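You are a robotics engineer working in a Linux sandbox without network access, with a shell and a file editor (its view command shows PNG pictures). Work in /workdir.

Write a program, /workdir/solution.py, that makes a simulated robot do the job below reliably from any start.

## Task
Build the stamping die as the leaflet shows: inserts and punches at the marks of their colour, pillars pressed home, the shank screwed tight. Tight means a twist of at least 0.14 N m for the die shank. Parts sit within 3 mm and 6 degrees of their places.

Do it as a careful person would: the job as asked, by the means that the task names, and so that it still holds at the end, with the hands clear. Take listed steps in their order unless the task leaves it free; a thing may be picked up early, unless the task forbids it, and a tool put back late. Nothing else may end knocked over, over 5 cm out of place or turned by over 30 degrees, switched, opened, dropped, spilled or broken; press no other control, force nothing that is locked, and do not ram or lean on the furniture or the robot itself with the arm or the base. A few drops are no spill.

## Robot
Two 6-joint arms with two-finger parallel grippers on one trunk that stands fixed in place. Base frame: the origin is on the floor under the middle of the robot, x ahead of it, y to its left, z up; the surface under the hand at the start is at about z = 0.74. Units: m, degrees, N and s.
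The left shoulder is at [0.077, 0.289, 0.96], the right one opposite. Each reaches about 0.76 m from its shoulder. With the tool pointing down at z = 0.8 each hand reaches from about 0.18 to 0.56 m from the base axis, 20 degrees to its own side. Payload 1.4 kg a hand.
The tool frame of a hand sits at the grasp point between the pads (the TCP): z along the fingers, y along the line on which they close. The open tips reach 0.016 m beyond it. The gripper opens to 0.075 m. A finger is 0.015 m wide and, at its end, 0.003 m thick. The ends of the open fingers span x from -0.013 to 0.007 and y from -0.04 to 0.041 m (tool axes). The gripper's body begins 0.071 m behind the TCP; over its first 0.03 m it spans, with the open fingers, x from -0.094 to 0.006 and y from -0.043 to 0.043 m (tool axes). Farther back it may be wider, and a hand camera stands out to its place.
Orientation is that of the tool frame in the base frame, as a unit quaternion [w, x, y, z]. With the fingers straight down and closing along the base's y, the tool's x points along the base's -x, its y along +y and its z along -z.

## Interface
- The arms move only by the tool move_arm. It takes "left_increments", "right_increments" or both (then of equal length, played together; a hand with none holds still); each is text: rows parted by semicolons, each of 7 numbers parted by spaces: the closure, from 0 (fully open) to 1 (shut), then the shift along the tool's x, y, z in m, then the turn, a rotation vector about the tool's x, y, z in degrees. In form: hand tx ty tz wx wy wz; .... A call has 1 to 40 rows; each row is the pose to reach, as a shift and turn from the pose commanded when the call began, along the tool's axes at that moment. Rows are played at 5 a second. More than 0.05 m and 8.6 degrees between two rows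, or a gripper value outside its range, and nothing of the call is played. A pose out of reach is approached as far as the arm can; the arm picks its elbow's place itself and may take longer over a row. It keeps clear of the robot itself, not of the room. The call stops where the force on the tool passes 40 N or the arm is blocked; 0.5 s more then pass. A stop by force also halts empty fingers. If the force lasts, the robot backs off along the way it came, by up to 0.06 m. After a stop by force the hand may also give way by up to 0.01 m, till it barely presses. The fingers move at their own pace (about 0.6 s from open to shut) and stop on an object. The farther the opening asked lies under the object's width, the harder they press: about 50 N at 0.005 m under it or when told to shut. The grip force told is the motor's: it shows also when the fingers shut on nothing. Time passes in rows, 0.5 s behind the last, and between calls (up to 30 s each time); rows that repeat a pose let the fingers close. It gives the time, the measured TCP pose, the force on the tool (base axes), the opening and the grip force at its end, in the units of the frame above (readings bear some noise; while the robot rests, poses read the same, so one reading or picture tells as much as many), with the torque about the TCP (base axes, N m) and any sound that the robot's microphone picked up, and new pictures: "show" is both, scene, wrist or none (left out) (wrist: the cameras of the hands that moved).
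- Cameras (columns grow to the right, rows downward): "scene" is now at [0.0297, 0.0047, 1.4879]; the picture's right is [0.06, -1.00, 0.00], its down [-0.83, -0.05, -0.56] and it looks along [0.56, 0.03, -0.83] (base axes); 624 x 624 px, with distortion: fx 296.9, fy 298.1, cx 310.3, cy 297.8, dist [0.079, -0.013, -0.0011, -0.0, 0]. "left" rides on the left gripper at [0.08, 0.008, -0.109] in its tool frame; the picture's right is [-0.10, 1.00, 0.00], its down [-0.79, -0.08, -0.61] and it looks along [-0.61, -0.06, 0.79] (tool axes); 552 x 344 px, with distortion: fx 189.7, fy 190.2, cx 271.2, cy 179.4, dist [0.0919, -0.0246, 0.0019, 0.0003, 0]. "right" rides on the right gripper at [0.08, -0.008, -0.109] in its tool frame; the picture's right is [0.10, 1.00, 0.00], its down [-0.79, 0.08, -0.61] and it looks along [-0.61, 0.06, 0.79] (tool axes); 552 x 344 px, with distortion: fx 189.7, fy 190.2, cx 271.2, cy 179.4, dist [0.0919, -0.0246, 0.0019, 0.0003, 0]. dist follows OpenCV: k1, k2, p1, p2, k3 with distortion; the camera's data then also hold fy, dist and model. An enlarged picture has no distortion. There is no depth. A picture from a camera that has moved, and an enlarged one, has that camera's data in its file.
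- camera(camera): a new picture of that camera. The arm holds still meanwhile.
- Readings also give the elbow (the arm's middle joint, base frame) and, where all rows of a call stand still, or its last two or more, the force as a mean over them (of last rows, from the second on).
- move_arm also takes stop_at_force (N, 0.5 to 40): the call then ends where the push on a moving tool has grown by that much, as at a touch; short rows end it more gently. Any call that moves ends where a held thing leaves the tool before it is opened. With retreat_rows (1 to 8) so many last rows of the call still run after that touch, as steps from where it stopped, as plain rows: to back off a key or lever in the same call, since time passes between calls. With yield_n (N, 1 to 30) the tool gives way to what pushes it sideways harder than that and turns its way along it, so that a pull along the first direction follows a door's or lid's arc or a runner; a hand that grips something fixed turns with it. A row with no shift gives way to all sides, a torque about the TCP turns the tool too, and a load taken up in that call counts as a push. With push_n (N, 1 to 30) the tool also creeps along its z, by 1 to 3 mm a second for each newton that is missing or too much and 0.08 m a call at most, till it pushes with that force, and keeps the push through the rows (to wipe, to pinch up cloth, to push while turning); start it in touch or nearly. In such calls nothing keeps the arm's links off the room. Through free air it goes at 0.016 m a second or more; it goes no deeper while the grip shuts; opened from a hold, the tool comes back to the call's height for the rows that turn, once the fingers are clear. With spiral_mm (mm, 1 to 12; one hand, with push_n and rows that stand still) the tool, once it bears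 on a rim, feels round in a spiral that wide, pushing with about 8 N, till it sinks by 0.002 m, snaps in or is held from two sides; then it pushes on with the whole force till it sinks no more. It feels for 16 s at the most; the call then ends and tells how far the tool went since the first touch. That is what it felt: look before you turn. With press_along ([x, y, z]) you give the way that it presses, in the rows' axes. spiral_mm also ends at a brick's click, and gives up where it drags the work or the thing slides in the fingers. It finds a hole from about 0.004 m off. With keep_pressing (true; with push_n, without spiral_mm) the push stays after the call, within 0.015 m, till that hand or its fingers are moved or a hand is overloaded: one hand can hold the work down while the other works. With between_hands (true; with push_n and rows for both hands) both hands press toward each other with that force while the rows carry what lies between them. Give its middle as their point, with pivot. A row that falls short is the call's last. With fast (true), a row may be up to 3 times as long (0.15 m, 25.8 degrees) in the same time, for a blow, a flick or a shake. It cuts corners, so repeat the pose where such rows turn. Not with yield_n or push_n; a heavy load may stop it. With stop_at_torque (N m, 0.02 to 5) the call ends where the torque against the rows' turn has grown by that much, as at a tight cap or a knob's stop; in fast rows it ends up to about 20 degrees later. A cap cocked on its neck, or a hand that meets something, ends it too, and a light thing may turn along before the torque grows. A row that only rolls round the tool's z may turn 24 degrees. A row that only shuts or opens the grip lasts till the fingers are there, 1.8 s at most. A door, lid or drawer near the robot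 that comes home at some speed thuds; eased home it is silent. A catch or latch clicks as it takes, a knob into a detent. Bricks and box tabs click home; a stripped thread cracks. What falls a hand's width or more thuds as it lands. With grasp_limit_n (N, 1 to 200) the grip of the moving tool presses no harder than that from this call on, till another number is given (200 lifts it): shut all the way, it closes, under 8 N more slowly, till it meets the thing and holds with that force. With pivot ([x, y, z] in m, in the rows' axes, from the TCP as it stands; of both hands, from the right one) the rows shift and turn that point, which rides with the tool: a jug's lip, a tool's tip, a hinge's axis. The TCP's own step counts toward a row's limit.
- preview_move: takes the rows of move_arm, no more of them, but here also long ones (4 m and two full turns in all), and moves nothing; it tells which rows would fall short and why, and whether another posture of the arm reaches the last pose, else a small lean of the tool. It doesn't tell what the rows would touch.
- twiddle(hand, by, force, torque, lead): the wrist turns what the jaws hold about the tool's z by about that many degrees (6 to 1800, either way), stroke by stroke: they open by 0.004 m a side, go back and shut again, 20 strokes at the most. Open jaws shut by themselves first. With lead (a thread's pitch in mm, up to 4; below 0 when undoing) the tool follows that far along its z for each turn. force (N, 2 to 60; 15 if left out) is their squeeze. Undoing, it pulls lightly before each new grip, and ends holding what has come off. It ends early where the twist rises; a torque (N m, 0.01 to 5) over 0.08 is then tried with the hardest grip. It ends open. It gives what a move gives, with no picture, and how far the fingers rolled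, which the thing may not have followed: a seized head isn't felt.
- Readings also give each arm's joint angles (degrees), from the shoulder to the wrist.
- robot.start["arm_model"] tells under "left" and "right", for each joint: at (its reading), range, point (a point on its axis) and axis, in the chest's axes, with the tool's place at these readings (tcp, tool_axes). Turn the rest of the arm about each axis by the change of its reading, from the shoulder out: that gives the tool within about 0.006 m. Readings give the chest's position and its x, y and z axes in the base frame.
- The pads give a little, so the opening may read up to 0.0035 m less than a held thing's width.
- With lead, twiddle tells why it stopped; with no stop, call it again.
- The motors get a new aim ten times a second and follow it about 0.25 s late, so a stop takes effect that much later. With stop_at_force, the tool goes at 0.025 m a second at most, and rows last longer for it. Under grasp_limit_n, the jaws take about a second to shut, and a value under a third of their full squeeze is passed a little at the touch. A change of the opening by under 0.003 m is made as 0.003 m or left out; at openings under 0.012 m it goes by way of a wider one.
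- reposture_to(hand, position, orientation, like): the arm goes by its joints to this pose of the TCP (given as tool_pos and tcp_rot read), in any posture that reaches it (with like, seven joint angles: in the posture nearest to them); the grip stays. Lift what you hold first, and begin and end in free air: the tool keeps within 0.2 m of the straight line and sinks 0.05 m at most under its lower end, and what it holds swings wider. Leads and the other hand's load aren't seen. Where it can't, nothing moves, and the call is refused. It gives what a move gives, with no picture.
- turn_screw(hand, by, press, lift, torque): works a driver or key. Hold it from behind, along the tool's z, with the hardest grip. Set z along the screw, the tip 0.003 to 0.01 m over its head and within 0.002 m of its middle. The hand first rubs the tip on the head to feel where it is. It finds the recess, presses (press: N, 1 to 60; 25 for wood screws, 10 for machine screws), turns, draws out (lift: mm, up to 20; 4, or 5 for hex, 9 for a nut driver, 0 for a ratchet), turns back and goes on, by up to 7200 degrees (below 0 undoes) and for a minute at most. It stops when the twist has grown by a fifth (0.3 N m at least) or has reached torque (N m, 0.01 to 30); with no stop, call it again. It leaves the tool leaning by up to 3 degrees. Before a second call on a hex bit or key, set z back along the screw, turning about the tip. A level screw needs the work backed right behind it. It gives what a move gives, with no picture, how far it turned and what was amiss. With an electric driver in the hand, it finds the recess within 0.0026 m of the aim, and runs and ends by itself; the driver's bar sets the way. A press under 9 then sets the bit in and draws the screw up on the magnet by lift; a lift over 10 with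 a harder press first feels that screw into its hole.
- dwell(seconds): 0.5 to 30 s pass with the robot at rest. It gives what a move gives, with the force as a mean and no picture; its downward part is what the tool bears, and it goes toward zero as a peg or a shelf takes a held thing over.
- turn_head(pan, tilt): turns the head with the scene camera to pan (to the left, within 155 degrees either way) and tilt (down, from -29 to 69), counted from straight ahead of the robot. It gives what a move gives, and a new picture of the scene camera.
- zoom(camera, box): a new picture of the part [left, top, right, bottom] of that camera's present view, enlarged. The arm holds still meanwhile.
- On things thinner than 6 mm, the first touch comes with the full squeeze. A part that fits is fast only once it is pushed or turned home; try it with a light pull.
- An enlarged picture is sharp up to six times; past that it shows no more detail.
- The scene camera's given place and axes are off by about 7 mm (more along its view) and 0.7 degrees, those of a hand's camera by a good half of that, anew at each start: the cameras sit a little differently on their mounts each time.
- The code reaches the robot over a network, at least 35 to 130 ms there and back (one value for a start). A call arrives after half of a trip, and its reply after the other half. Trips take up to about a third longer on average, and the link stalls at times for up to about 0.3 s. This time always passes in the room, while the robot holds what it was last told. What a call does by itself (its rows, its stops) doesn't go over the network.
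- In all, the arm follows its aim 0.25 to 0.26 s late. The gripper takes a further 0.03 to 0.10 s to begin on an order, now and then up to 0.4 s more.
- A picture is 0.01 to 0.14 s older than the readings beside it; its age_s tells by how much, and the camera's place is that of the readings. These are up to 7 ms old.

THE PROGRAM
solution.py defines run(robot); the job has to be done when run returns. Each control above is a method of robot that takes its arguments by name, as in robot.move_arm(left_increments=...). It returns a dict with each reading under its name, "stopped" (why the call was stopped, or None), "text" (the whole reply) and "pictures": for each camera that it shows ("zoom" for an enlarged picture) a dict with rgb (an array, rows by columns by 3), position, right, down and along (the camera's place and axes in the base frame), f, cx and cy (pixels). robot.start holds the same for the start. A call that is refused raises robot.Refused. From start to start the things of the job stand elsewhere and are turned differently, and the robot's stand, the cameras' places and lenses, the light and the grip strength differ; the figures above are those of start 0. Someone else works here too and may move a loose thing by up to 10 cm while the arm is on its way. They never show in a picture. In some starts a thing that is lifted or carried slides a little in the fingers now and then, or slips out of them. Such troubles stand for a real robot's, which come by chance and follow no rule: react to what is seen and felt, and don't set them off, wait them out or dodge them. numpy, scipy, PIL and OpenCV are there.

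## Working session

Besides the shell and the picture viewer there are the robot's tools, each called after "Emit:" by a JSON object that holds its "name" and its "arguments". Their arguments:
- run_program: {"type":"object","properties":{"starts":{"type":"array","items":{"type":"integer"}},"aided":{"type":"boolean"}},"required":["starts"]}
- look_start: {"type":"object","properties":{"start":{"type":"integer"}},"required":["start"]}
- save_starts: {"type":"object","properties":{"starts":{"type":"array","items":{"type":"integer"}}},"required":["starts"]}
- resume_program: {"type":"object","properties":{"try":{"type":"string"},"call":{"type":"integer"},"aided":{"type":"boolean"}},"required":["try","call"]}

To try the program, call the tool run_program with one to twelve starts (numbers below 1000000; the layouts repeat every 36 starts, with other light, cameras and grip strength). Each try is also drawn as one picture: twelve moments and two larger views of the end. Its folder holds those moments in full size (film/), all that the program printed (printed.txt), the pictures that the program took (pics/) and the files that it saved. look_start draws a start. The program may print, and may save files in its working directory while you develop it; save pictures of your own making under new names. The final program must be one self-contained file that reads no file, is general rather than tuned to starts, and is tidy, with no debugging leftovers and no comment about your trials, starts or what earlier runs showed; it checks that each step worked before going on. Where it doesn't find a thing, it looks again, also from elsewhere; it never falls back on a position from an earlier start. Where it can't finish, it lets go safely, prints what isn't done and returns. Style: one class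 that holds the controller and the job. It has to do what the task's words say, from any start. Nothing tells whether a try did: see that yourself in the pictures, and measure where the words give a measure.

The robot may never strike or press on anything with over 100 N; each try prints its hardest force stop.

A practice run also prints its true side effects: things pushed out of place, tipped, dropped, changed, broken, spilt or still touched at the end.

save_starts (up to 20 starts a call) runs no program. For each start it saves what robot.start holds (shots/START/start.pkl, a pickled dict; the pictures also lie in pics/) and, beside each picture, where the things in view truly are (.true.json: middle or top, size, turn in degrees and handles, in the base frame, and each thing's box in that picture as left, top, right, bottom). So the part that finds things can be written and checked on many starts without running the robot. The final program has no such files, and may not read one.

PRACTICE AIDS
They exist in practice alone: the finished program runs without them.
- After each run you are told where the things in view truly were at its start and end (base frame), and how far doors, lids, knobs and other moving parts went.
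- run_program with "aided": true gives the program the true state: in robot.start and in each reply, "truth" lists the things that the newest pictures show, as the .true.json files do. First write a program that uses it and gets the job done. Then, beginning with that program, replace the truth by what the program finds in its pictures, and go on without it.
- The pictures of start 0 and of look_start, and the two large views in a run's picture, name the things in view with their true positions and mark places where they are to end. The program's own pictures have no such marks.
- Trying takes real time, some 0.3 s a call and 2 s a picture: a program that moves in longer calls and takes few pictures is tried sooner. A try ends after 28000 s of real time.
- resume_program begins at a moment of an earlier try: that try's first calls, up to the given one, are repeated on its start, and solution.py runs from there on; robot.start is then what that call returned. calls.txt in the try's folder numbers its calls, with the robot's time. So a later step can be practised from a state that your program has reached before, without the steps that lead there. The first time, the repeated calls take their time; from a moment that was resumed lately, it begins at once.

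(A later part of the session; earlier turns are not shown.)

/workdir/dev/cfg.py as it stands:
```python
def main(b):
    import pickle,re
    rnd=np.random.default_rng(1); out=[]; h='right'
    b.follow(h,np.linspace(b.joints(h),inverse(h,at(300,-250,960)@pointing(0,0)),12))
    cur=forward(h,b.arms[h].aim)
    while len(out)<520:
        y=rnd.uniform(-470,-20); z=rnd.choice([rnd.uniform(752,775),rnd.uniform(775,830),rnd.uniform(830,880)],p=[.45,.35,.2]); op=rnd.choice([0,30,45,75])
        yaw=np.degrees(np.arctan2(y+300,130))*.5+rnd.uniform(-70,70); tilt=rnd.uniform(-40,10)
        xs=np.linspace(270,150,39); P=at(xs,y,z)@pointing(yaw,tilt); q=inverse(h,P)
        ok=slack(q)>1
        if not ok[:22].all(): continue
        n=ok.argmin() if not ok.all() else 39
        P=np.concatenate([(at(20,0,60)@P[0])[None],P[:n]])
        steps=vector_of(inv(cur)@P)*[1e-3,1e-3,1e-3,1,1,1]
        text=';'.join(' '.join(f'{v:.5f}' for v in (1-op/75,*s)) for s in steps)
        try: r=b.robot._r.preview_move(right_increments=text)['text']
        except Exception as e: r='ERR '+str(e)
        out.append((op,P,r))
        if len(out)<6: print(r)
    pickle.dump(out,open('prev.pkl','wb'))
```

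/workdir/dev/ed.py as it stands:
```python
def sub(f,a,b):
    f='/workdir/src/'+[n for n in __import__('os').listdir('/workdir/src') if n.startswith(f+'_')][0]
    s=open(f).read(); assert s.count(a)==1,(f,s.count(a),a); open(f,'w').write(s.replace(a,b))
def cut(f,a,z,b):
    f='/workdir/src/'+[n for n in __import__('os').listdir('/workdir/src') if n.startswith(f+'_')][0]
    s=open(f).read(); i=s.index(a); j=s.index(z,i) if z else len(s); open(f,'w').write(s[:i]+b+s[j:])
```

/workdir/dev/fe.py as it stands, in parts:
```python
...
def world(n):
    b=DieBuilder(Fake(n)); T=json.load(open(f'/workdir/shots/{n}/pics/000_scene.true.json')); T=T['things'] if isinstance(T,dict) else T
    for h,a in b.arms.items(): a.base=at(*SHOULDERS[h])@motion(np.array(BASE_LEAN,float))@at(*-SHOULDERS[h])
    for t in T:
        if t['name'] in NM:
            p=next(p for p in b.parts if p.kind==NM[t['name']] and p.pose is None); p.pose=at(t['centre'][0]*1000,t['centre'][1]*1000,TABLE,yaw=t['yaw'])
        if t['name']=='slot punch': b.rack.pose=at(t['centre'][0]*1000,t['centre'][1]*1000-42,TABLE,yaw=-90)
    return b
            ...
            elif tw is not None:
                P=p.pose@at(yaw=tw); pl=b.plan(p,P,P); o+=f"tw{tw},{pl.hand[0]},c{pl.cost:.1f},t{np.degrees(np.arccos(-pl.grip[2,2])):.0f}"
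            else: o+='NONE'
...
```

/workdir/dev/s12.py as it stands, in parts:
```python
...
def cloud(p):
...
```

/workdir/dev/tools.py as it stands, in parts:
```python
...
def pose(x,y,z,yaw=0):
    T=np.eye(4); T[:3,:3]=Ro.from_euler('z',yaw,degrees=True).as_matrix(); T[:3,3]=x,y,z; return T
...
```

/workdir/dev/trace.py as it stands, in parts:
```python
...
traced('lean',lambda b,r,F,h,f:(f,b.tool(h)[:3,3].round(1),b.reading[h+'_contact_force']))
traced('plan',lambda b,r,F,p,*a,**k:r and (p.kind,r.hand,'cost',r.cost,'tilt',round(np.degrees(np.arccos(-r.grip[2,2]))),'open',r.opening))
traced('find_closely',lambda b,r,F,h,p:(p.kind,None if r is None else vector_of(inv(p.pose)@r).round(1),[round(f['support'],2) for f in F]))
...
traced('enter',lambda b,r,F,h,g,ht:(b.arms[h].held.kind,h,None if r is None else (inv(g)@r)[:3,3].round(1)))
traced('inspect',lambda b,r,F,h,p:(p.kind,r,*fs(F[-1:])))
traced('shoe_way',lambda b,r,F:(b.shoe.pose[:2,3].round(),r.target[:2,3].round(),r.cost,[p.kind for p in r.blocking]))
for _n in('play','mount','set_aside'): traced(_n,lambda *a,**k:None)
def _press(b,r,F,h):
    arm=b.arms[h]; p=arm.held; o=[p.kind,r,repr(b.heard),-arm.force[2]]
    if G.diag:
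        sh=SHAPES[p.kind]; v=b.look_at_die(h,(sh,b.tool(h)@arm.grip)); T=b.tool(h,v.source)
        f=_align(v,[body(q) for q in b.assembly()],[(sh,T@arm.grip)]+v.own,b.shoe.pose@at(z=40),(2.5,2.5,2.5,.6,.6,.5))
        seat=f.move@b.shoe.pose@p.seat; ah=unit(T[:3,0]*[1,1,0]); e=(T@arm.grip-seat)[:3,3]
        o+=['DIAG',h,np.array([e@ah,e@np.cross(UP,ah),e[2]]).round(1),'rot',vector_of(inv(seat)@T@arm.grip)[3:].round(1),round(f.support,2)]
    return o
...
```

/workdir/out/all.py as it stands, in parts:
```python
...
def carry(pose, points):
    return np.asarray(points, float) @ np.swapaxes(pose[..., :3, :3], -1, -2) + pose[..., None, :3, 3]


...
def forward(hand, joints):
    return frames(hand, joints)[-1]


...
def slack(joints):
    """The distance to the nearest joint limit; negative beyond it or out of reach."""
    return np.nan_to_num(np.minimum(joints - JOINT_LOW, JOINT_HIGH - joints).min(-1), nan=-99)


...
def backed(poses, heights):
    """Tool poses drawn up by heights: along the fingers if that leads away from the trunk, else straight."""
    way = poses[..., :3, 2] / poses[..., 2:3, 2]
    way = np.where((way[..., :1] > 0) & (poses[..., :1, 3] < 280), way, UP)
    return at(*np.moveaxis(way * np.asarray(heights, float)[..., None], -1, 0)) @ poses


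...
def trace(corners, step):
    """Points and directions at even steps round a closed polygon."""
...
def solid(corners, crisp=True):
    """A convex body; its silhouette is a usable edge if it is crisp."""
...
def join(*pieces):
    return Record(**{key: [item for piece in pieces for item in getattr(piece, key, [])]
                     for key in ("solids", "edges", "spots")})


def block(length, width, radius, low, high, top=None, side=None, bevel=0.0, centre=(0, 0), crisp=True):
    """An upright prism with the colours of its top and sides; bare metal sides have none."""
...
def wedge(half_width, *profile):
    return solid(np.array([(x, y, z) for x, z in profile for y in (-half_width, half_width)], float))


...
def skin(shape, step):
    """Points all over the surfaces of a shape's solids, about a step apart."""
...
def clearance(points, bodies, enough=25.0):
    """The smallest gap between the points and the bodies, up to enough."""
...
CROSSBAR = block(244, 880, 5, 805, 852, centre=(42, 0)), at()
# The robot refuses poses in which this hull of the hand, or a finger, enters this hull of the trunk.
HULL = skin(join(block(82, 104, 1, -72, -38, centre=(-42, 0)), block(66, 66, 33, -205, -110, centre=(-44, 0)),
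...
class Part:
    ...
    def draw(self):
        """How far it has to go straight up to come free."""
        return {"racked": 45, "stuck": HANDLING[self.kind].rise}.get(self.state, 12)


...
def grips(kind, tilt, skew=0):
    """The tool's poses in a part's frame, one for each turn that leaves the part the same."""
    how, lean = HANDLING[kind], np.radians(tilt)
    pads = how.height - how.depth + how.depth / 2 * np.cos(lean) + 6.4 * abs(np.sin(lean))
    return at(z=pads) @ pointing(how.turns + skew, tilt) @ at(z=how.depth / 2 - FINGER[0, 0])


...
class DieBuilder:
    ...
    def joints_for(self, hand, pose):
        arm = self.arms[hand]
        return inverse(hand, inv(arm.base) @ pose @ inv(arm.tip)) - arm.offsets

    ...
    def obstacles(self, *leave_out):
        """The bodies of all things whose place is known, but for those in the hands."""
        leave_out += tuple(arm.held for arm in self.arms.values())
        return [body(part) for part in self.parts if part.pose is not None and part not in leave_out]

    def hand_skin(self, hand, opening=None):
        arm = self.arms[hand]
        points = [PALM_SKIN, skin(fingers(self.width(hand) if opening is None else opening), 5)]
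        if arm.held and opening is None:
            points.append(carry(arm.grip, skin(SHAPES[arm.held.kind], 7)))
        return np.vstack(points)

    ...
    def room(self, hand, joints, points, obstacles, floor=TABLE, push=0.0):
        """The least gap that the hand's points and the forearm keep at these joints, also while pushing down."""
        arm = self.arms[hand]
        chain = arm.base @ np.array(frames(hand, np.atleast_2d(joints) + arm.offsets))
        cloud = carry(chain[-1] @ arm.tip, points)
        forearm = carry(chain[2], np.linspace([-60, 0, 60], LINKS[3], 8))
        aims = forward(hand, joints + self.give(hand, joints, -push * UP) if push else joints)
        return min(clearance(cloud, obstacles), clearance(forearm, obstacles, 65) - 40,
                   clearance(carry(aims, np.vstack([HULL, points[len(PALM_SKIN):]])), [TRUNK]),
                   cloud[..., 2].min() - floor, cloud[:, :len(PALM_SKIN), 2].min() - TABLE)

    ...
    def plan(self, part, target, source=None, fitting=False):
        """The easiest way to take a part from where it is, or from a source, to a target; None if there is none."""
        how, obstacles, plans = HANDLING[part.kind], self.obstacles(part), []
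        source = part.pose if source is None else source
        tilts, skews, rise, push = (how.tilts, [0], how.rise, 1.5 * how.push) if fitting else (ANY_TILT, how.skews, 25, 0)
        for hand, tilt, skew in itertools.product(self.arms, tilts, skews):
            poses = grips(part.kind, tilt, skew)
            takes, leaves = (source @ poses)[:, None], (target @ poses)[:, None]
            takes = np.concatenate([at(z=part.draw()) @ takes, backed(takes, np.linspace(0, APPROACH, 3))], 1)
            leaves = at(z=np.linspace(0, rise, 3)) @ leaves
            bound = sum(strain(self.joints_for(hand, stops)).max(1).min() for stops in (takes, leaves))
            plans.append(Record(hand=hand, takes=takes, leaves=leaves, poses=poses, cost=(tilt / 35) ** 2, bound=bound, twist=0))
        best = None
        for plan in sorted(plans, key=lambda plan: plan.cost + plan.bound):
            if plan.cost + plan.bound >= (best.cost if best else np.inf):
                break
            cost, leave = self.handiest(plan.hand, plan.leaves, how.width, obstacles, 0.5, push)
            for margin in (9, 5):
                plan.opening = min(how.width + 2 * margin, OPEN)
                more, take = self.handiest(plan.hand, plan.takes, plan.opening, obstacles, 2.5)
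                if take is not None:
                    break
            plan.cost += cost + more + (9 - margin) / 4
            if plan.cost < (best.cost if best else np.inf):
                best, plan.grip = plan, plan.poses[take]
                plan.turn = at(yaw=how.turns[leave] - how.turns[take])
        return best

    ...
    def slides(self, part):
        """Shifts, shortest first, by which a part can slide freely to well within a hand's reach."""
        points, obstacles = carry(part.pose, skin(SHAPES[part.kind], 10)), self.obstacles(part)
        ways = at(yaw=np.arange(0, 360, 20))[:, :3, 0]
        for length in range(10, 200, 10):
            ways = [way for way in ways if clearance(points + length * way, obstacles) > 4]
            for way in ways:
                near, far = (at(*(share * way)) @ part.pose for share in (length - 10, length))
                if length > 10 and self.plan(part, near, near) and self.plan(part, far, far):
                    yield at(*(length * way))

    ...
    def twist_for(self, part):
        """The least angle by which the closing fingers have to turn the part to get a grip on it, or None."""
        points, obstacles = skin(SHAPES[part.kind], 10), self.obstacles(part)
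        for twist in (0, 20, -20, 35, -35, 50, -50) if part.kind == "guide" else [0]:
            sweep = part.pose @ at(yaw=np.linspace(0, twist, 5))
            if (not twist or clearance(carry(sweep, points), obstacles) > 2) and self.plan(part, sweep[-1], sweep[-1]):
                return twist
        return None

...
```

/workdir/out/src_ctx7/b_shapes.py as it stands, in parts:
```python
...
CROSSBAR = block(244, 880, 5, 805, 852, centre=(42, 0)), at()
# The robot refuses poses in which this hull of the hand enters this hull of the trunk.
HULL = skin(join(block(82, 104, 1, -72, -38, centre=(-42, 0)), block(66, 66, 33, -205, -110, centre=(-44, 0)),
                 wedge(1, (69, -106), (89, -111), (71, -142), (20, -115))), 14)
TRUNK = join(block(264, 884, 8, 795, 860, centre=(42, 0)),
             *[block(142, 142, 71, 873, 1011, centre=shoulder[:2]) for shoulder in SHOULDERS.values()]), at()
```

```bash
cd /workdir/dev; cat > e1.py <<'E'
from ed import *
cut('b','# The robot refuses poses',None,'''# The robot refuses poses in which this hull of the hand enters this hull of the trunk.
HULL = skin(join(solid(np.array([(x, side * y, z) for z, y, back in ((13, 38, -6), (-12, 42, -26), (-48, 58, -52))
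                                 for x in (2, back) for side in (-1, 1)], float)),
                 block(86, 116, 1, -110, -48, centre=(-41, 0)), block(66, 66, 33, -205, -110, centre=(-44, 0)),
                 wedge(4, (70, -105), (90, -110), (71, -142), (20, -115))), 9)
TRUNK = join(wedge(445, (-80, 785), (165, 785), (171, 791), (171, 860), (165, 866), (-80, 866)),
             *[block(160, 160, 80, 869, 1015, centre=shoulder[:2]) for shoulder in SHOULDERS.values()]), at()
''')
sub('d','''        return min(clearance(cloud, obstacles), clearance(forearm, obstacles, 65) - 40,
                   clearance(carry(aims, np.vstack([HULL, points[len(PALM_SKIN):]])), [TRUNK]),
''','''        return min(clearance(cloud, obstacles), clearance(cloud[:, len(PALM_SKIN):], [CROSSBAR]),
                   clearance(forearm, obstacles, 65) - 40, clearance(carry(aims, HULL), [TRUNK]),
''')
sub('f','''for twist in (0, 20, -20, 35, -35, 50, -50) if part.kind == "guide" else [0]:''','''for twist in (0, 15, -15, 30, -30, 50, -50)[:7 if part.kind == "guide" else 5 if "insert" in part.kind else 1]:''')
E
python e1.py; python -c "
from s11 import *
print(len(HULL))
v=np.array([clearance(carry(t,HULL),[TRUNK]) for t in T]); print(np.percentile(v[hit],[0,2,10,25,50,75,90,95,98,100]).round(1))
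"; python sc.py 032_start2 032_start11 032_start4 2>&1 | sed 's/np.float64//g' | grep "clr\|^032" | cut -c1-150;  python fe.py 2 4 9 11 12 17
```

```text
520 419 385
1770
[-28.2 -18.1  -7.3  -3.9  -2.7  -1.8  -1.2  -0.9  -0.5   3.5]
032_start2 116 row 6 (row 6: the arm would meet the robot's body; short by 0.013 m and 5.0 degrees) 18 grip 0.0
   clr [11, 9, 6, 2, -2, -6, -7, -8, -10, -11, -11, -11, -12, -13, -11, -11, -11, -12]
032_start2 126 row 16 (row 16: the arm would meet the robot's body; short by 0.007 m and 1.0 degrees) 17 grip 0.0
   clr [25, 25, 25, 25, 25, 25, 25, 25, 25, 25, 19, 13, 7, 1, -4, -8, -13]
032_start2 135 row 16 (row 16: the arm would meet the robot's body; short by 0.003 m and 1.0 degrees) 18 grip 0.0
   clr [25, 25, 25, 25, 25, 25, 25, 25, 25, 25, 25, 19, 12, 7, 1, -4, -8, -13]
032_start2 144 row 15 (row 15: the arm would meet the robot's body; short by 0.003 m and 1.0 degrees) 17 grip 0.0
   clr [25, 25, 25, 25, 25, 25, 25, 25, 25, 25, 19, 12, 6, 1, -4, -9, -14]
032_start2 153 row 16 (row 16: the arm would meet the robot's body; short by 0.003 m and 1.0 degrees) 18 grip 0.0
   clr [25, 25, 25, 25, 25, 25, 25, 25, 25, 25, 25, 18, 12, 6, 1, -4, -9, -13]
032_start11 108 row 3 (row 3: the arm would meet the robot's body; short by 0.005 m and 0.0 degrees) 5 grip 0.426667
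   clr [1, -1, -2, -2, -2]
032_start11 119 row 3 (row 3: the arm would meet the robot's body; short by 0.008 m and 0.0 degrees) 5 grip 0.426667
   clr [1, -2, -3, -3, -4]
032_start11 130 row 3 (row 3: the arm would meet the robot's body; short by 0.004 m and 0.0 degrees) 5 grip 0.426667
   clr [0, -2, -3, -3, -3]
032_start4 151 row 2 (row 2: the arm would meet the robot's body; short by 0.003 m and 0.0 degrees) 2 grip 1.0
   clr [0, -2]
032_start4 178 row 2 (row 2: the arm would meet the robot's body; short by 0.009 m and 1.0 degrees) 2 grip 1.0
   clr [-2, -5]
2 stripper[214 161]:slide[20.  0.](2s) spring[212 -97]:tw0,r,c0.0,t5(1s) spring[ 186 -377]:tw0,r,c0.2,t15(0s) yellow insert[ 174 -193]:NONE(7s) grey insert[ 236 -314]:tw0,r,c0.0,t5(0s)
4 stripper[226 285]:slide[20.  0.](1s) bush[ 227 -113]:tw0,r,c0.0,t5(1s)
9 stripper[235 359]:tw0,l,c1.4,t30(0s) guide[221 194]:tw0,l,c0.5,t25(0s) bush[ 655 -161]:tw0,r,c1.0,t35(0s) blue insert[ 233 -151]:tw0,r,c0.1,t5(0s)
11 stripper[217 371]:slide[30.  0.](11s) bush[ 634 -387]:tw0,r,c0.7,t30(0s) red insert[ 218 -158]:tw0,r,c0.1,t0(0s)
12 stripper[234 391]:tw0,l,c0.5,t15(0s) red insert[ 239 -121]:tw0,r,c0.1,t5(0s)
17 bush[723 -72]:tw0,r,c4.2,t55(0s) bush[712  49]:NONE(0s)
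```

```bash
cd /workdir/dev; cat > dbg.py <<'E'
from fe import *
def why(b,p,hand,tws=(0,),tilts=ANY_TILT,top=8):
    how=HANDLING[p.kind]; out=[]
    for tw,tilt,skew in itertools.product(tws,tilts,how.skews):
        takes=(p.pose@at(yaw=tw)@grips(p.kind,tilt,skew))[:,None]; takes=np.concatenate([at(z=p.draw())@takes,backed(takes,np.linspace(0,50,3))],1)
        for k,t in enumerate(takes):
            q=b.joints_for(hand,t)
            if slack(q).min()<-5: continue
            pts=b.hand_skin(hand,how.width+10); cl=carry(t,pts)
            r=dict(slack=slack(q).min()-2,obs=clearance(cl,b.obstacles(p))-2.5,bar=clearance(cl[:,len(PALM_SKIN):],[CROSSBAR])-2.5,trunk=clearance(carry(forward(hand,q),HULL),[TRUNK])-2.5,palm=cl[:,:len(PALM_SKIN),2].min()-TABLE-2.5)
            out.append((min(r.values()),tw,tilt,skew,k,{a:round(v) for a,v in r.items()},q[1].round(),[round(clearance(carry(forward(hand,x),HULL),[TRUNK])) for x in q]))
    for o in sorted(out,key=lambda o:-o[0])[:top]: print(*o)
b=world(2); why(b,next(p for p in b.parts if p.kind=='yellow insert'),'right',(0,15,-15,30,-30))
b=world(17); why(b,[p for p in b.parts if p.kind=='bush'][1],'left',top=3)
E
python dbg.py
```

```text
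5.036184062264368 -15 -35 90 0 {'slack': 18, 'obs': 15, 'bar': 12, 'trunk': 5, 'palm': 33} [ 24.  40. 124.  49. -13.  19.] [8, 14, 14, 25]
3.714566713082121 -15 -30 90 0 {'slack': 23, 'obs': 19, 'bar': 11, 'trunk': 4, 'palm': 43} [ 24.  35. 128.  45. -12.  20.] [6, 12, 12, 25]
2.339681042863276 -15 -25 90 0 {'slack': 28, 'obs': 22, 'bar': 10, 'trunk': 2, 'palm': 54} [ 26.  31. 133.  40. -10.  22.] [5, 10, 10, 21]
0.9953858920234779 -15 -20 90 0 {'slack': 31, 'obs': 22, 'bar': 8, 'trunk': 1, 'palm': 63} [ 27.  26. 137.  36.  -9.  24.] [3, 8, 8, 16]
0.0632668598242958 -15 -15 90 0 {'slack': 27, 'obs': 22, 'bar': 7, 'trunk': 0, 'palm': 73} [ 28.  21. 141.  32.  -7.  26.] [3, 6, 5, 11]
-0.8266587823144107 -15 -10 90 0 {'slack': 23, 'obs': 22, 'bar': 5, 'trunk': -1, 'palm': 82} [ 30.  17. 145.  28.  -5.  29.] [2, 3, 3, 6]
-2.6362869959327213 -30 -35 90 0 {'slack': 22, 'obs': 14, 'bar': 8, 'trunk': -3, 'palm': 33} [ 17.  38. 129.  45. -17.  26.] [0, 6, 7, 23]
-2.7120333581323735 -15 -5 90 0 {'slack': 19, 'obs': 22, 'bar': 3, 'trunk': -3, 'palm': 91} [ 32.  12. 149.  24.  -3.  31.] [0, 0, 1, 2]
-11.564345964898184 0 55 0 8 {'slack': 8, 'obs': -12, 'bar': 22, 'trunk': 22, 'palm': 4} [-24.  83.  35.  10. -16. -12.] [25, 25, 25, 25]
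-12.954355476778233 0 55 0 7 {'slack': 16, 'obs': -13, 'bar': 22, 'trunk': 22, 'palm': 4} [-22.  79.  42.   4.  -2.  -2.] [25, 25, 25, 25]
-13.560146632367264 0 55 0 6 {'slack': 12, 'obs': -14, 'bar': 22, 'trunk': 22, 'palm': 4} [-18.  81.  38.   7.  13.   9.] [25, 25, 25, 25]
```

```bash
cd /workdir/dev; cat > e1.py <<'E'
from ed import *
sub('b','(71, -142), (20, -115))), 9)','(71, -142), (20, -115))), 12)')
sub('f','''        """The easiest way to take a part from where it is, or from a source, to a target; None if there is none."""''','''        """The easiest way to take a part from where it is, or from a source, to a target (if any); else None."""''')
sub('f','''            takes, leaves = (source @ poses)[:, None], (target @ poses)[:, None]
''','''            takes = (source @ poses)[:, None]
''')
sub('f','''            leaves = at(z=np.linspace(0, rise, 3)) @ leaves
''','''            leaves = takes[:, -1:] if target is None else at(z=np.linspace(0, rise, 3)) @ (target @ poses)[:, None]
''')
sub('f','self.plan(part, near, near) and self.plan(part, far, far)','self.plan(part, None, near) and self.plan(part, None, far)')
sub('f','self.plan(part, sweep[-1], sweep[-1])','self.plan(part, None, sweep[-1])')
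E
python e1.py; sed -i 's/b.plan(p,P,P)/b.plan(p,None,P)/' fe.py; python fe.py 2 4 9 11; sed -i "s/traced('inspect',lambda b,r,F,h,p:(p.kind,r,\*fs(F\[-1:\])))/traced('inspect',lambda b,r,F,h,p,pr:(p.kind,*fs(F[1:])))/; s/def _press(b,r,F,h):/def _press(b,r,F,h,g):/; s/o=\[p.kind,r,repr(b.heard),-arm.force\[2\]\]/o=[p.kind,r,repr(b.heard),-arm.force[2],b.miss(h,g,arm.grip[:3,3]).round(1)]/; s/lambda b,r,F,h,s,p:(r,len(p),.*/lambda b,r,F,h,s,p,l:(len(p),np.round(l[-14:],2)))/; s/for _n in('play','mount','set_aside')/traced('twist_for',lambda b,r,F,p:(p.kind,r) if r!=0 else None)\ntraced('drag',lambda b,r,F,p:(p.kind,None if p.pose is None else p.pose[:2,3].round()))\ntraced('put_away',lambda b,r,F,h:(h,))\nfor _n in('play','mount','set_aside')/; s/traced('plan',lambda b,r,F,p,\*a,\*\*k:r and (/traced('plan',lambda b,r,F,p,t,*a,**k:None if t is None else r and (/" trace.py; cat > sm <<'E'
#!/bin/bash
# short summary of a run's oddities
for d in /workdir/runs/$1*; do echo "== $(basename $d) $(tail -2 $d/printed.txt | tr '\n' ' ' | cut -c1-150)"; sed 's/np.float64//g; s/  */ /g' $d/trace.txt | grep -E "!!|enter .*(None|[1-9]\.[0-9]?)|inspect .*\] s.*\] s|TEXT|overlook \['|review \['|seek \['|fmt|press [a-z ]* False|twist_for|drag|put_away" | grep -v "heard: snap$" | cut -c1-${2:-170} | head -${3:-30}; grep -A12 Traceback $d/printed.txt; done
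E
printf 'def main(b):\n    b.build()\n' > cfg.py; cat trace.py | grep -n "inspect\|_press\|turn_shank\|'plan'"
```

```text
2 stripper[214 161]:slide[20.  0.](2s) spring[212 -97]:tw0,r,c0.0,t5(0s) spring[ 186 -377]:tw0,r,c0.2,t10(0s) yellow insert[ 174 -193]:tw-15,r,c0.9,t15(4s) grey insert[ 236 -314]:tw0,r,c0.0,t5(0s)
4 stripper[226 285]:slide[20.  0.](1s) bush[ 227 -113]:tw0,r,c0.0,t5(1s)
9 stripper[235 359]:tw0,l,c1.3,t30(0s) guide[221 194]:tw0,l,c0.5,t25(0s) bush[ 655 -161]:tw0,r,c1.1,t35(0s) blue insert[ 233 -151]:tw0,r,c0.1,t5(0s)
11 stripper[217 371]:slide[30.  0.](10s) bush[ 634 -387]:tw0,r,c0.7,t30(0s) red insert[ 218 -158]:tw0,r,c0.1,t0(0s)
4:traced('plan',lambda b,r,F,p,t,*a,**k:None if t is None else r and (p.kind,r.hand,'cost',r.cost,'tilt',round(np.degrees(np.arccos(-r.grip[2,2]))),'open',r.opening))
11:traced('inspect',lambda b,r,F,h,p,pr:(p.kind,*fs(F[1:])))
17:def _press(b,r,F,h,g):
26:traced('press',_press)
31:traced('turn_shank',lambda b,r,F,h,s,p,l:(len(p),np.round(l[-14:],2)))
```

Emit:
{"name": "run_program", "arguments": {"starts": [2,4,6,7,9,11,12,17]}}

```text
start 2: the program ran to its end; ended at 305 s after 120 calls; force stops 0; side effects: none; picture: runs/034_start2/film.png
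truly, at the start (base frame, m): die shoe middle [0.394, -0.091, 0.752], turned -152.0 degrees; strip guide middle [0.367, 0.328, 0.754], turned 21.0 degrees; die spring middle [0.212, -0.097, 0.756], turned 116.0 degrees; bronze bush middle [0.534, -0.489, 0.751], turned -148.0 degrees; strip guide middle [0.517, 0.379, 0.754], turned 35.0 degrees; die spring middle [0.186, -0.377, 0.756], turned 72.0 degrees; bronze bush middle [0.361, -0.235, 0.751], turned -85.0 degrees; pilot insert middle [0.29, -0.342, 0.752], turned 110.0 degrees; pilot punch middle [0.44, -0.382, 0.778], turned -90.0 degrees; slot insert middle [0.174, -0.193, 0.752], turned -74.0 degrees; slot punch middle [0.44, -0.299, 0.779], turned -90.0 degrees; form insert middle [0.291, -0.29, 0.752], turned -144.0 degrees; form punch middle [0.44, -0.424, 0.778], turned -90.0 degrees; parting insert middle [0.236, -0.314, 0.752], turned 97.0 degrees; parting punch middle [0.44, -0.34, 0.778], turned -90.0 degrees; stripper plate middle [0.214, 0.161, 0.745], turned 72.0 degrees
truly, at the end (base frame, m): die shoe middle [0.355, -0.043, 0.752], turned -152.0 degrees; strip guide middle [0.367, 0.328, 0.754], turned 21.0 degrees; die spring middle [0.314, 0.02, 0.756], turned 84.0 degrees; bronze bush middle [0.534, -0.489, 0.751], turned -148.0 degrees; strip guide middle [0.517, 0.379, 0.754], turned 35.0 degrees; die spring middle [0.186, -0.377, 0.756], turned 72.0 degrees; bronze bush middle [0.361, -0.235, 0.751], turned -85.0 degrees; pilot insert middle [0.389, -0.025, 0.76], turned -152.0 degrees; pilot punch middle [0.44, -0.382, 0.778], turned -90.0 degrees; slot insert middle [0.17, -0.19, 0.752], turned -92.0 degrees; slot punch middle [0.44, -0.299, 0.779], turned -90.0 degrees;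 form insert middle [0.291, -0.29, 0.752], turned -144.0 degrees; form punch middle [0.44, -0.424, 0.778], turned -90.0 degrees; parting insert middle [0.236, -0.314, 0.752], turned 97.0 degrees; parting punch middle [0.44, -0.34, 0.778], turned -90.0 degrees; stripper plate middle [0.214, 0.161, 0.745], turned 72.0 degrees
Trouble: the yellow insert is not seen in the fingers.
Trouble: the yellow insert cannot be reached.
Trouble: the yellow insert cannot be reached.
Trouble: the yellow insert cannot be reached.
Trouble: the yellow insert cannot be reached.
Not done: yellow insert, blue insert, grey insert, guide, guide, pillar, pillar, stripper, spring, spring, bush, bush, holder, red punch, yellow punch, blue punch, grey punch, top plate, shank, tightening the shank
[120 t282 f402] real 281 cpu 97

start 4: the program ran to its end; ended at 580 s after 215 calls; force stops 0; side effects: none; picture: runs/034_start4/film.png
truly, at the start (base frame, m): die shoe middle [0.367, 0.081, 0.752], turned 172.0 degrees; strip guide middle [0.365, 0.432, 0.754], turned 163.0 degrees; die spring middle [0.392, -0.234, 0.756], turned 60.0 degrees; bronze bush middle [0.408, -0.408, 0.751], turned 53.0 degrees; strip guide middle [0.574, 0.165, 0.754], turned 115.0 degrees; die spring middle [0.426, -0.048, 0.756], turned -4.0 degrees; bronze bush middle [0.227, -0.113, 0.751], turned 85.0 degrees; pilot insert middle [0.267, -0.264, 0.752], turned 112.0 degrees; pilot punch middle [0.49, -0.232, 0.778], turned -90.0 degrees; slot insert middle [0.273, -0.01, 0.752], turned 160.0 degrees; slot punch middle [0.49, -0.149, 0.779], turned -90.0 degrees; form insert middle [0.43, -0.144, 0.752], turned 30.0 degrees; form punch middle [0.49, -0.274, 0.778], turned -90.0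 degrees; parting insert middle [0.295, -0.135, 0.752], turned -55.0 degrees; parting punch middle [0.49, -0.19, 0.778], turned -90.0 degrees; stripper plate middle [0.226, 0.285, 0.745], turned -99.0 degrees
truly, at the end (base frame, m): die shoe middle [0.306, 0.042, 0.752], turned 172.0 degrees; strip guide middle [0.365, 0.432, 0.754], turned 163.0 degrees; die spring middle [0.392, -0.234, 0.756], turned 60.0 degrees; bronze bush middle [0.408, -0.408, 0.751], turned 53.0 degrees; strip guide middle [0.574, 0.165, 0.754], turned 115.0 degrees; die spring middle [0.426, -0.048, 0.756], turned -4.0 degrees; bronze bush middle [0.227, -0.113, 0.751], turned 85.0 degrees; pilot insert middle [0.393, -0.128, 0.75], turned 146.0 degrees; pilot punch middle [0.49, -0.232, 0.778], turned -90.0 degrees; slot insert middle [0.314, -0.073, 0.752], turned -143.0 degrees; slot punch middle [0.49, -0.149, 0.779], turned -90.0 degrees; form insert middle [0.43, -0.144, 0.752], turned 30.0 degrees; form punch middle [0.49, -0.274, 0.778], turned -90.0 degrees; parting insert middle [0.295, -0.135, 0.752], turned -55.0 degrees; parting punch middle [0.49, -0.19, 0.778], turned -90.0 degrees; stripper plate middle [0.226, 0.285, 0.745], turned -99.0 degrees
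Trouble: stopped in row 8 (right hand): the held thing left the tool; the commanded pose is now the measured one.
Trouble: stopped in row 15 (right hand): the held thing left the tool; the commanded pose is now the measured one.
Trouble: no red insert is to be found.
Trouble: no red insert is to be found.
Trouble: no red insert is to be found.
Not done: red insert, yellow insert, blue insert, grey insert, guide, guide, pillar, pillar, stripper, spring, spring, bush, bush, holder, red punch, yellow punch, blue punch, grey punch, top plate, shank, tightening the shank
[215 t580 f463] real 321 cpu 61

start 6: the program ran to its end; ended at 1283 s after 711 calls; force stops 0; side effects: none; picture: runs/034_start6/film.png
truly, at the start (base frame, m): die shoe middle [0.323, 0.212, 0.752], turned 124.0 degrees; strip guide middle [0.663, 0.499, 0.754], turned -124.0 degrees; die spring middle [0.225, 0.073, 0.756], turned 98.0 degrees; bronze bush middle [0.344, -0.06, 0.751], turned 9.0 degrees; strip guide middle [0.525, 0.143, 0.754], turned -78.0 degrees; die spring middle [0.3, -0.275, 0.756], turned -36.0 degrees; bronze bush middle [0.453, -0.352, 0.751], turned 92.0 degrees; pilot insert middle [0.304, -0.172, 0.752], turned 87.0 degrees; pilot punch middle [0.49, -0.182, 0.778], turned -90.0 degrees; slot insert middle [0.469, 0.117, 0.752], turned 146.0 degrees; slot punch middle [0.49, -0.099, 0.779], turned -90.0 degrees; form insert middle [0.366, -0.11, 0.752], turned -13.0 degrees; form punch middle [0.49, -0.224, 0.778], turned -90.0 degrees; parting insert middle [0.399, -0.013, 0.752], turned -139.0 degrees; parting punch middle [0.49, -0.14, 0.778], turned -90.0 degrees; stripper plate middle [0.249, 0.487, 0.745], turned -86.0 degrees
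truly, at the end (base frame, m): die shoe middle [0.3, 0.042, 0.752], turned 124.0 degrees; strip guide middle [0.281, 0.03, 0.762], turned 124.0 degrees; die spring middle [0.337, -0.013, 0.802], turned 62.0 degrees; bronze bush middle [0.336, -0.013, 0.829], turned -58.0 degrees; strip guide middle [0.318, 0.055, 0.762], turned -56.0 degrees; bronze bush middle [0.263, 0.097, 0.829], turned 158.0 degrees; pilot insert middle [0.322, 0.01, 0.76], turned 124.0 degrees; pilot punch middle [0.321, 0.009, 0.81], turned -57.0 degrees; slot insert middle [0.307, 0.032, 0.76], turned 124.0 degrees; slot punch middle [0.307, 0.03, 0.81], turned -57.0 degrees; form insert middle [0.293, 0.054, 0.76], turned 124.0 degrees; form punch middle [0.292, 0.052, 0.81], turned -57.0 degrees; parting insert middle [0.278, 0.075, 0.76], turned -56.0 degrees; parting punch middle [0.278, 0.074, 0.81], turned -56.0 degrees; stripper plate middle [0.3, 0.042, 0.781], turned 124.0 degrees; punch plate middle [0.299, 0.041, 0.827], turned 124.0 degrees
The die is built.
[711 t1282 f417] real 935 cpu 66

start 7: the program ran to its end; ended at 1253 s after 704 calls; force stops 0; side effects: none; picture: runs/034_start7/film.png
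truly, at the start (base frame, m): die shoe middle [0.319, 0.215, 0.752], turned -49.0 degrees; strip guide middle [0.498, 0.561, 0.754], turned -124.0 degrees; die spring middle [0.332, -0.081, 0.756], turned -116.0 degrees; bronze bush middle [0.465, 0.237, 0.751], turned 89.0 degrees; strip guide middle [0.519, 0.263, 0.754], turned 86.0 degrees; die spring middle [0.263, 0.039, 0.756], turned 179.0 degrees; bronze bush middle [0.246, -0.067, 0.751], turned -58.0 degrees; pilot insert middle [0.331, -0.137, 0.752], turned -13.0 degrees; pilot punch middle [0.49, -0.132, 0.778], turned -90.0 degrees; slot insert middle [0.43, 0.018, 0.752], turned 83.0 degrees; slot punch middle [0.49, -0.049, 0.779], turned -90.0 degrees; form insert middle [0.435, -0.205, 0.752], turned -34.0 degrees; form punch middle [0.49, -0.174, 0.778], turned -90.0 degrees; parting insert middle [0.348, 0.012, 0.752], turned 116.0 degrees; parting punch middle [0.49, -0.09, 0.778], turned -90.0 degrees; stripper plate middle [0.312, 0.493, 0.745], turned -82.0 degrees
truly, at the end (base frame, m): die shoe middle [0.293, 0.048, 0.752], turned -49.0 degrees; strip guide middle [0.309, 0.062, 0.762], turned 131.0 degrees; die spring middle [0.249, 0.098, 0.802], turned -87.0 degrees; bronze bush middle [0.335, -0.003, 0.829], turned 40.0 degrees; strip guide middle [0.276, 0.033, 0.762], turned -49.0 degrees; die spring middle [0.335, -0.002, 0.802], turned 173.0 degrees; bronze bush middle [0.249, 0.097, 0.829], turned -52.0 degrees; pilot insert middle [0.267, 0.077, 0.76], turned 130.0 degrees; pilot punch middle [0.267, 0.077, 0.81], turned -50.0 degrees; slot insert middle [0.284, 0.057, 0.76], turned 130.0 degrees; slot punch middle [0.284, 0.057, 0.81], turned -50.0 degrees; form insert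 middle [0.301, 0.037, 0.76], turned 131.0 degrees; form punch middle [0.301, 0.037, 0.81], turned -50.0 degrees; parting insert middle [0.318, 0.018, 0.76], turned 131.0 degrees; parting punch middle [0.318, 0.017, 0.81], turned -50.0 degrees; stripper plate middle [0.292, 0.048, 0.781], turned 130.0 degrees
The die is built.
[704 t1253 f420] real 860 cpu 65

start 9: the program ran to its end; ended at 898 s after 468 calls; force stops 0; side effects: none; picture: runs/034_start9/film.png
truly, at the start (base frame, m): die shoe middle [0.467, 0.092, 0.752], turned -25.0 degrees; strip guide middle [0.528, 0.246, 0.754], turned 155.0 degrees; die spring middle [0.558, -0.068, 0.756], turned -116.0 degrees; bronze bush middle [0.655, -0.161, 0.751], turned -22.0 degrees; strip guide middle [0.221, 0.194, 0.754], turned 121.0 degrees; die spring middle [0.28, -0.109, 0.756], turned -15.0 degrees; bronze bush middle [0.386, -0.076, 0.751], turned 126.0 degrees; pilot insert middle [0.41, -0.244, 0.752], turned 45.0 degrees; pilot punch middle [0.49, -0.232, 0.778], turned -90.0 degrees; slot insert middle [0.323, 0.031, 0.752], turned 160.0 degrees; slot punch middle [0.49, -0.149, 0.779], turned -90.0 degrees; form insert middle [0.233, -0.151, 0.752], turned -117.0 degrees; form punch middle [0.49, -0.274, 0.778], turned -90.0 degrees; parting insert middle [0.402, -0.186, 0.752], turned 120.0 degrees; parting punch middle [0.49, -0.19, 0.778], turned -90.0 degrees; stripper plate middle [0.235, 0.359, 0.745], turned -83.0 degrees
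truly, at the end (base frame, m): die shoe middle [0.327, 0.021, 0.752], turned -25.0 degrees; strip guide middle [0.336, 0.042, 0.762], turned 155.0 degrees; die spring middle [0.558, -0.068, 0.756], turned -116.0 degrees; bronze bush middle [0.655, -0.161, 0.751], turned -22.0 degrees; strip guide middle [0.317, 0.001, 0.762], turned 155.0 degrees; die spring middle [0.241, -0.062, 0.753], turned 27.0 degrees; bronze bush middle [0.423, -0.12, 0.751], turned 165.0 degrees; pilot insert middle [0.292, 0.038, 0.76], turned -25.0 degrees; pilot punch middle [0.49, -0.232, 0.778], turned -90.0 degrees; slot insert middle [0.315, 0.027, 0.76], turned 155.0 degrees; slot punch middle [0.49, -0.149, 0.779], turned -90.0 degrees; form insert middle [0.339, 0.015, 0.76], turned 155.0 degrees; form punch middle [0.49, -0.274, 0.778], turned -90.0 degrees; parting insert middle [0.362, 0.005, 0.76], turned 154.0 degrees; parting punch middle [0.49, -0.19, 0.778], turned -90.0 degrees; stripper plate middle [0.326, 0.021, 0.781], turned -25.0 degrees
Trouble: stopped in row 6 (right hand): the held thing left the tool; the commanded pose is now the measured one.
Trouble: the spring is not where it was.
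Trouble: the spring is not where it was.
Trouble: the spring is not where it was.
Trouble: the spring does not go in.
Not done: spring, spring, bush, bush, holder, red punch, yellow punch, blue punch, grey punch, top plate, shank, tightening the shank
[468 t898 f466] real 463 cpu 64

start 11: the program ran to its end; ended at 1408 s after 801 calls; force stops 0; side effects: none; picture: runs/034_start11/film.png
truly, at the start (base frame, m): die shoe middle [0.512, 0.193, 0.752], turned -76.0 degrees; strip guide middle [0.519, 0.515, 0.754], turned 11.0 degrees; die spring middle [0.379, 0.111, 0.756], turned 42.0 degrees; bronze bush middle [0.634, -0.387, 0.751], turned 127.0 degrees; strip guide middle [0.532, 0.328, 0.754], turned -10.0 degrees; die spring middle [0.271, -0.156, 0.756], turned -149.0 degrees; bronze bush middle [0.291, 0.035, 0.751], turned 130.0 degrees; pilot insert middle [0.218, -0.158, 0.752], turned -56.0 degrees; pilot punch middle [0.49, -0.232, 0.778], turned -90.0 degrees; slot insert middle [0.395, -0.037, 0.752], turned 1.0 degrees; slot punch middle [0.49, -0.149, 0.779], turned -90.0 degrees; form insert middle [0.407, -0.274, 0.752], turned 69.0 degrees; form punch middle [0.49, -0.274, 0.778], turned -90.0 degrees; parting insert middle [0.395, -0.179, 0.752], turned 130.0 degrees; parting punch middle [0.49, -0.19, 0.778], turned -90.0 degrees; stripper plate middle [0.217, 0.371, 0.745], turned -95.0 degrees
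truly, at the end (base frame, m): die shoe middle [0.332, 0.018, 0.752], turned -77.0 degrees; strip guide middle [0.354, 0.022, 0.762], turned -77.0 degrees; die spring middle [0.318, 0.082, 0.802], turned 20.0 degrees; bronze bush middle [0.348, -0.046, 0.829], turned -174.0 degrees; strip guide middle [0.311, 0.012, 0.762], turned -77.0 degrees; die spring middle [0.348, -0.047, 0.802], turned -144.0 degrees; bronze bush middle [0.318, 0.082, 0.829], turned 114.0 degrees; pilot insert middle [0.323, 0.056, 0.76], turned 103.0 degrees; pilot punch middle [0.324, 0.055, 0.81], turned -77.0 degrees; slot insert middle [0.329, 0.03, 0.76], turned 102.0 degrees; slot punch middle [0.33, 0.03, 0.81], turned -77.0 degrees; form insert middle [0.335, 0.005, 0.76], turned 103.0 degrees; form punch middle [0.336, 0.004, 0.81], turned -77.0 degrees; parting insert middle [0.342, -0.02, 0.76], turned -77.0 degrees; parting punch middle [0.342, -0.021, 0.81], turned -77.0 degrees; stripper plate middle [0.332, 0.017, 0.781], turned 103.0 degrees
Trouble: the yellow insert is not where it was.
The die is built.
[801 t1408 f533] real 1043 cpu 102

start 12: the program ran to its end; ended at 1213 s after 693 calls; force stops 0; side effects: none; picture: runs/034_start12/film.png
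truly, at the start (base frame, m): die shoe middle [0.414, 0.11, 0.752], turned -89.0 degrees; strip guide middle [0.26, 0.232, 0.754], turned -129.0 degrees; die spring middle [0.264, 0.115, 0.756], turned 18.0 degrees; bronze bush middle [0.289, -0.047, 0.751], turned 55.0 degrees; strip guide middle [0.545, 0.322, 0.754], turned -126.0 degrees; die spring middle [0.327, 0.071, 0.756], turned -55.0 degrees; bronze bush middle [0.356, -0.28, 0.751], turned 111.0 degrees; pilot insert middle [0.239, -0.121, 0.752], turned -178.0 degrees; pilot punch middle [0.49, -0.232, 0.778], turned -90.0 degrees; slot insert middle [0.26, 0.024, 0.752], turned 49.0 degrees; slot punch middle [0.49, -0.149, 0.779], turned -90.0 degrees; form insert middle [0.415, -0.285, 0.752], turned 167.0 degrees; form punch middle [0.49, -0.274, 0.778], turned -90.0 degrees; parting insert middle [0.334, -0.128, 0.752], turned -125.0 degrees; parting punch middle [0.49, -0.19, 0.778], turned -90.0 degrees; stripper plate middle [0.234, 0.391, 0.745], turned -104.0 degrees
truly, at the end (base frame, m): die shoe middle [0.361, 0.022, 0.752], turned -89.0 degrees; strip guide middle [0.339, 0.022, 0.762], turned 91.0 degrees; die spring middle [0.361, 0.088, 0.802], turned 48.0 degrees; bronze bush middle [0.36, 0.088, 0.829], turned 8.0 degrees; strip guide middle [0.383, 0.023, 0.762], turned 91.0 degrees; die spring middle [0.361, -0.044, 0.802], turned -54.0 degrees; pilot punch middle [0.36, 0.06, 0.81], turned -89.0 degrees; slot insert middle [0.361, 0.035, 0.76], turned 90.0 degrees; slot punch middle [0.36, 0.034, 0.81], turned -90.0 degrees; form insert middle [0.361, 0.009, 0.76], turned -89.0 degrees; form punch middle [0.361, 0.009, 0.81], turned -89.0 degrees; parting insert middle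 [0.361, -0.017, 0.76], turned -89.0 degrees; parting punch middle [0.361, -0.017, 0.81], turned -90.0 degrees; stripper plate middle [0.361, 0.022, 0.781], turned 91.0 degrees; punch plate middle [0.36, 0.022, 0.827], turned 90.0 degrees; top plate middle [0.361, 0.022, 0.851], turned 90.0 degrees
The die is built.
[693 t1213 f443] real 883 cpu 66

start 17: the program ran to its end; ended at 1008 s after 527 calls; force stops 0; side effects: none; picture: runs/034_start17/film.png
truly, at the start (base frame, m): die shoe middle [0.515, 0.146, 0.752], turned 15.0 degrees; strip guide middle [0.495, 0.312, 0.754], turned -129.0 degrees; die spring middle [0.365, -0.25, 0.756], turned -107.0 degrees; bronze bush middle [0.723, -0.072, 0.751], turned -72.0 degrees; strip guide middle [0.377, 0.146, 0.754], turned 83.0 degrees; die spring middle [0.276, -0.124, 0.756], turned 117.0 degrees; bronze bush middle [0.712, 0.049, 0.751], turned -124.0 degrees; pilot insert middle [0.404, -0.074, 0.752], turned 107.0 degrees; pilot punch middle [0.54, -0.132, 0.778], turned -90.0 degrees; slot insert middle [0.306, 0.019, 0.752], turned -28.0 degrees; slot punch middle [0.54, -0.049, 0.779], turned -90.0 degrees; form insert middle [0.448, -0.178, 0.752], turned -77.0 degrees; form punch middle [0.54, -0.174, 0.778], turned -90.0 degrees; parting insert middle [0.389, 0.021, 0.752], turned 29.0 degrees; parting punch middle [0.54, -0.09, 0.778], turned -90.0 degrees; stripper plate middle [0.376, 0.397, 0.745], turned -112.0 degrees
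truly, at the end (base frame, m): die shoe middle [0.353, 0.055, 0.752], turned 15.0 degrees; strip guide middle [0.347, 0.077, 0.762], turned -165.0 degrees; die spring middle [0.416, 0.073, 0.802], turned -67.0 degrees; bronze bush middle [0.416, 0.072, 0.829], turned -88.0 degrees; strip guide middle [0.358, 0.034, 0.762], turned -165.0 degrees; die spring middle [0.289, 0.037, 0.802], turned 136.0 degrees; bronze bush middle [0.289, 0.038, 0.829], turned -134.0 degrees; pilot insert middle [0.315, 0.046, 0.76], turned 15.0 degrees; pilot punch middle [0.54, -0.132, 0.778], turned -90.0 degrees; slot insert middle [0.34, 0.052, 0.76], turned 15.0 degrees; slot punch middle [0.54, -0.049, 0.779], turned -90.0 degrees; form insert middle [0.365, 0.059, 0.76], turned -165.0 degrees; form punch middle [0.54, -0.174, 0.778], turned -90.0 degrees; parting insert middle [0.391, 0.065, 0.76], turned -165.0 degrees; parting punch middle [0.54, -0.09, 0.778], turned -90.0 degrees; stripper plate middle [0.353, 0.055, 0.781], turned -165.0 degrees
Trouble: stopped in row 6 (left hand): the held thing left the tool; the commanded pose is now the measured one.
Trouble: the grey insert is not where it was.
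Trouble: stopped in row 7 (left hand): the arm was blocked (hand on something outside); the commanded pose is now the measured one.
Trouble: stopped in row 7 (left hand): the arm was blocked (hand on something outside); the commanded pose is now the measured one.
Trouble: stopped in row 7 (left hand): the arm was blocked (hand on something outside); the commanded pose is now the measured one.
Trouble: stopped in row 7 (left hand): the arm was blocked (hand on something outside); the commanded pose is now the measured one.
Trouble: stopped in row 7 (left hand): the arm was blocked (hand on something outside); the commanded pose is now the measured one.
Not done: holder, red punch, yellow punch, blue punch, grey punch, top plate, shank, tightening the shank
[527 t1008 f536] real 558 cpu 93
```

```bash
cd /workdir; dev/sm 034 200 14
```

```text
== 034_start11 The die is built. [801 t1408 f533] real 1043 cpu 102 
[39 t105 f178] overlook ['stripper'] ['pillar', 'pillar', 'red punch', 'yellow punch', 'blue punch', 'grey punch', 'shank']
[88 t226 f212] !! grasp the yellow insert is not where it was
[170 t379 f337] enter yellow insert right [ 1.7 0. -0.2]
[221 t453 f357] enter grey insert right [ 0. -1.3 -0. ]
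[271 t530 f377] enter guide left [ 1.7 0. -0.3]
[323 t611 f393] twist_for stripper None
[336 t666 f419] drag stripper [240. 374.]
[529 t1006 f494] enter yellow punch right [ 1.7 0. -0.3]
[670 t1208 f523] enter shank right None
== 034_start12 The die is built. [693 t1213 f443] real 883 cpu 66 
[166 t349 f294] enter blue insert right [ 3.4 0. -0.3]
[190 t377 f304] enter grey insert right [ 1.7 -0. -0. ]
== 034_start17 Not done: holder, red punch, yellow punch, blue punch, grey punch, top plate, shank, tightening the shank [527 t1008 f536] real 558 cpu 93 
[82 t203 f196] TEXT move_arm stopped in row 6 (left hand): the held thing left the tool; the commanded pose is now the measured one
[82 t204 f196] !! play stopped in row 6 (left hand): the held thing left the tool; the commanded pose is now the measured one
[94 t236 f251] !! grasp the grey insert is not where it was
[243 t510 f411] enter guide left [1.7 0. 0.1]
[270 t541 f425] inspect guide [-0.1 -0.2 -0.3 0.1 -0. 0.1] s0.44 [-1.5 -0. -6.1 -0.1 0.3 0.1] s0.44 [-1.5 1. -2.8 -0.3 -2.8 0.3] s0.40
[472 t892 f500] twist_for holder None
[478 t912 f500] TEXT move_arm stops so far: 1 | stopped in row 7 (left hand): the arm was blocked (hand on something outside); the commanded pose is now the measured one
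[478 t915 f500] !! play stopped in row 7 (left hand): the arm was blocked (hand on something outside); the commanded pose is now the measured one
[479 t915 f500] TEXT reposture_to stops so far: 1
[480 t916 f500] TEXT move_arm stops so far: 1
[481 t916 f500] TEXT move_arm stops so far: 1
[482 t917 f500] TEXT move_arm stops so far: 1
[483 t919 f500] TEXT move_arm stops so far: 1
[486 t924 f509] twist_for holder None
== 034_start2 Not done: yellow insert, blue insert, grey insert, guide, guide, pillar, pillar, stripper, spring, spring, bush, bush, holder, red punch, yellow punch
[8 t20 f68] overlook ['spring', 'yellow insert'] ['pillar', 'pillar', 'red punch', 'yellow punch', 'blue punch', 'grey punch', 'shank']
[43 t124 f192] overlook ['spring', 'yellow insert'] ['pillar', 'pillar', 'red punch', 'yellow punch', 'blue punch', 'grey punch', 'shank']
[83 t206 f252] twist_for yellow insert -15
[91 t228 f259] !! see_grip the yellow insert is not seen in the fingers
[97 t236 f259] put_away right
[103 t248 f298] review ['yellow insert'] [-1. -0.2 -0.7 -0.2 -0. 0.4] s0.86
[108 t263 f306] twist_for yellow insert None
[108 t263 f306] !! set_aside the yellow insert cannot be reached
[114 t282 f338] twist_for yellow insert None
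[114 t282 f338] !! set_aside the yellow insert cannot be reached
[117 t282 f370] twist_for yellow insert None
[117 t282 f370] !! set_aside the yellow insert cannot be reached
[120 t282 f402] twist_for yellow insert None
[120 t282 f402] !! set_aside the yellow insert cannot be reached
== 034_start4 Not done: red insert, yellow insert, blue insert, grey insert, guide, guide, pillar, pillar, stripper, spring, spring, bush, bush, holder, red punch, 
[81 t205 f229] TEXT move_arm stopped in row 8 (right hand): the held thing left the tool; the commanded pose is now the measured one
[81 t207 f229] !! play stopped in row 8 (right hand): the held thing left the tool; the commanded pose is now the measured one
[101 t240 f280] TEXT move_arm stopped in row 15 (right hand): the held thing left the tool; the commanded pose is now the measured one
[101 t244 f280] !! play stopped in row 15 (right hand): the held thing left the tool; the commanded pose is now the measured one
[110 t258 f333] review ['red insert'] [-0.6 -0.2 -1.7 -0. 0. -0. ] s0.86
[140 t355 f341] seek ['red insert'] 8
[146 t365 f394] review ['red insert'] [-0.6 -0.2 -1.7 -0. 0. -0. ] s0.86
[176 t462 f402] seek ['red insert'] 8
[182 t473 f455] review ['red insert'] [-0.6 -0.2 -1.7 -0. 0. -0. ] s0.86
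[212 t569 f463] seek ['red insert'] 8
== 034_start6 The die is built. [711 t1282 f417] real 935 cpu 66 
[255 t514 f296] enter guide left [-1.7 -0. -0.1]
== 034_start7 The die is built. [704 t1253 f420] real 860 cpu 65 
[117 t274 f248] enter red insert right [ 1.7 0. -0. ]
[245 t488 f302] inspect guide [-0. -0. -0.5 -0. -0. -0.1] s0.46 [-0.4 0.4 -6. -0.5 4.1 -1. ] s0.40 [-0.5 1.3 1.3 -3.1 -1.1 0. ] s0.49
[438 t815 f373] inspect holder [-0.4 -0.5 -1. 0.1 -0. -0.1] s0.57 [-0.7 -0.5 -8.4 0.6 0.2 -0.1] s0.58 [ -0.7 -0.5 -18.2 0.7 0.3 -0.1] s0.58
== 034_start9 Not done: spring, spring, bush, bush, holder, red punch, yellow punch, blue punch, grey punch, top plate, shank, tightening the shank [468 t898 f466] 
[85 t216 f240] review ['yellow insert'] [-0.6 0.7 -0.6 -0.1 0.6 0.1] s0.79
[215 t454 f289] enter guide left [-1.7 -0. -0.3]
[327 t646 f327] TEXT move_arm stopped in row 6 (right hand): the held thing left the tool; the commanded pose is now the measured one
[327 t648 f327] !! play stopped in row 6 (right hand): the held thing left the tool; the commanded pose is now the measured one
[339 t675 f360] !! grasp the spring is not where it was
[349 t705 f393] !! grasp the spring is not where it was
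[359 t734 f426] !! grasp the spring is not where it was
[418 t825 f462] enter spring left None
[457 t873 f466] enter spring left None
[458 t874 f466] !! mount the spring does not go in
[464 t884 f466] put_away left
```

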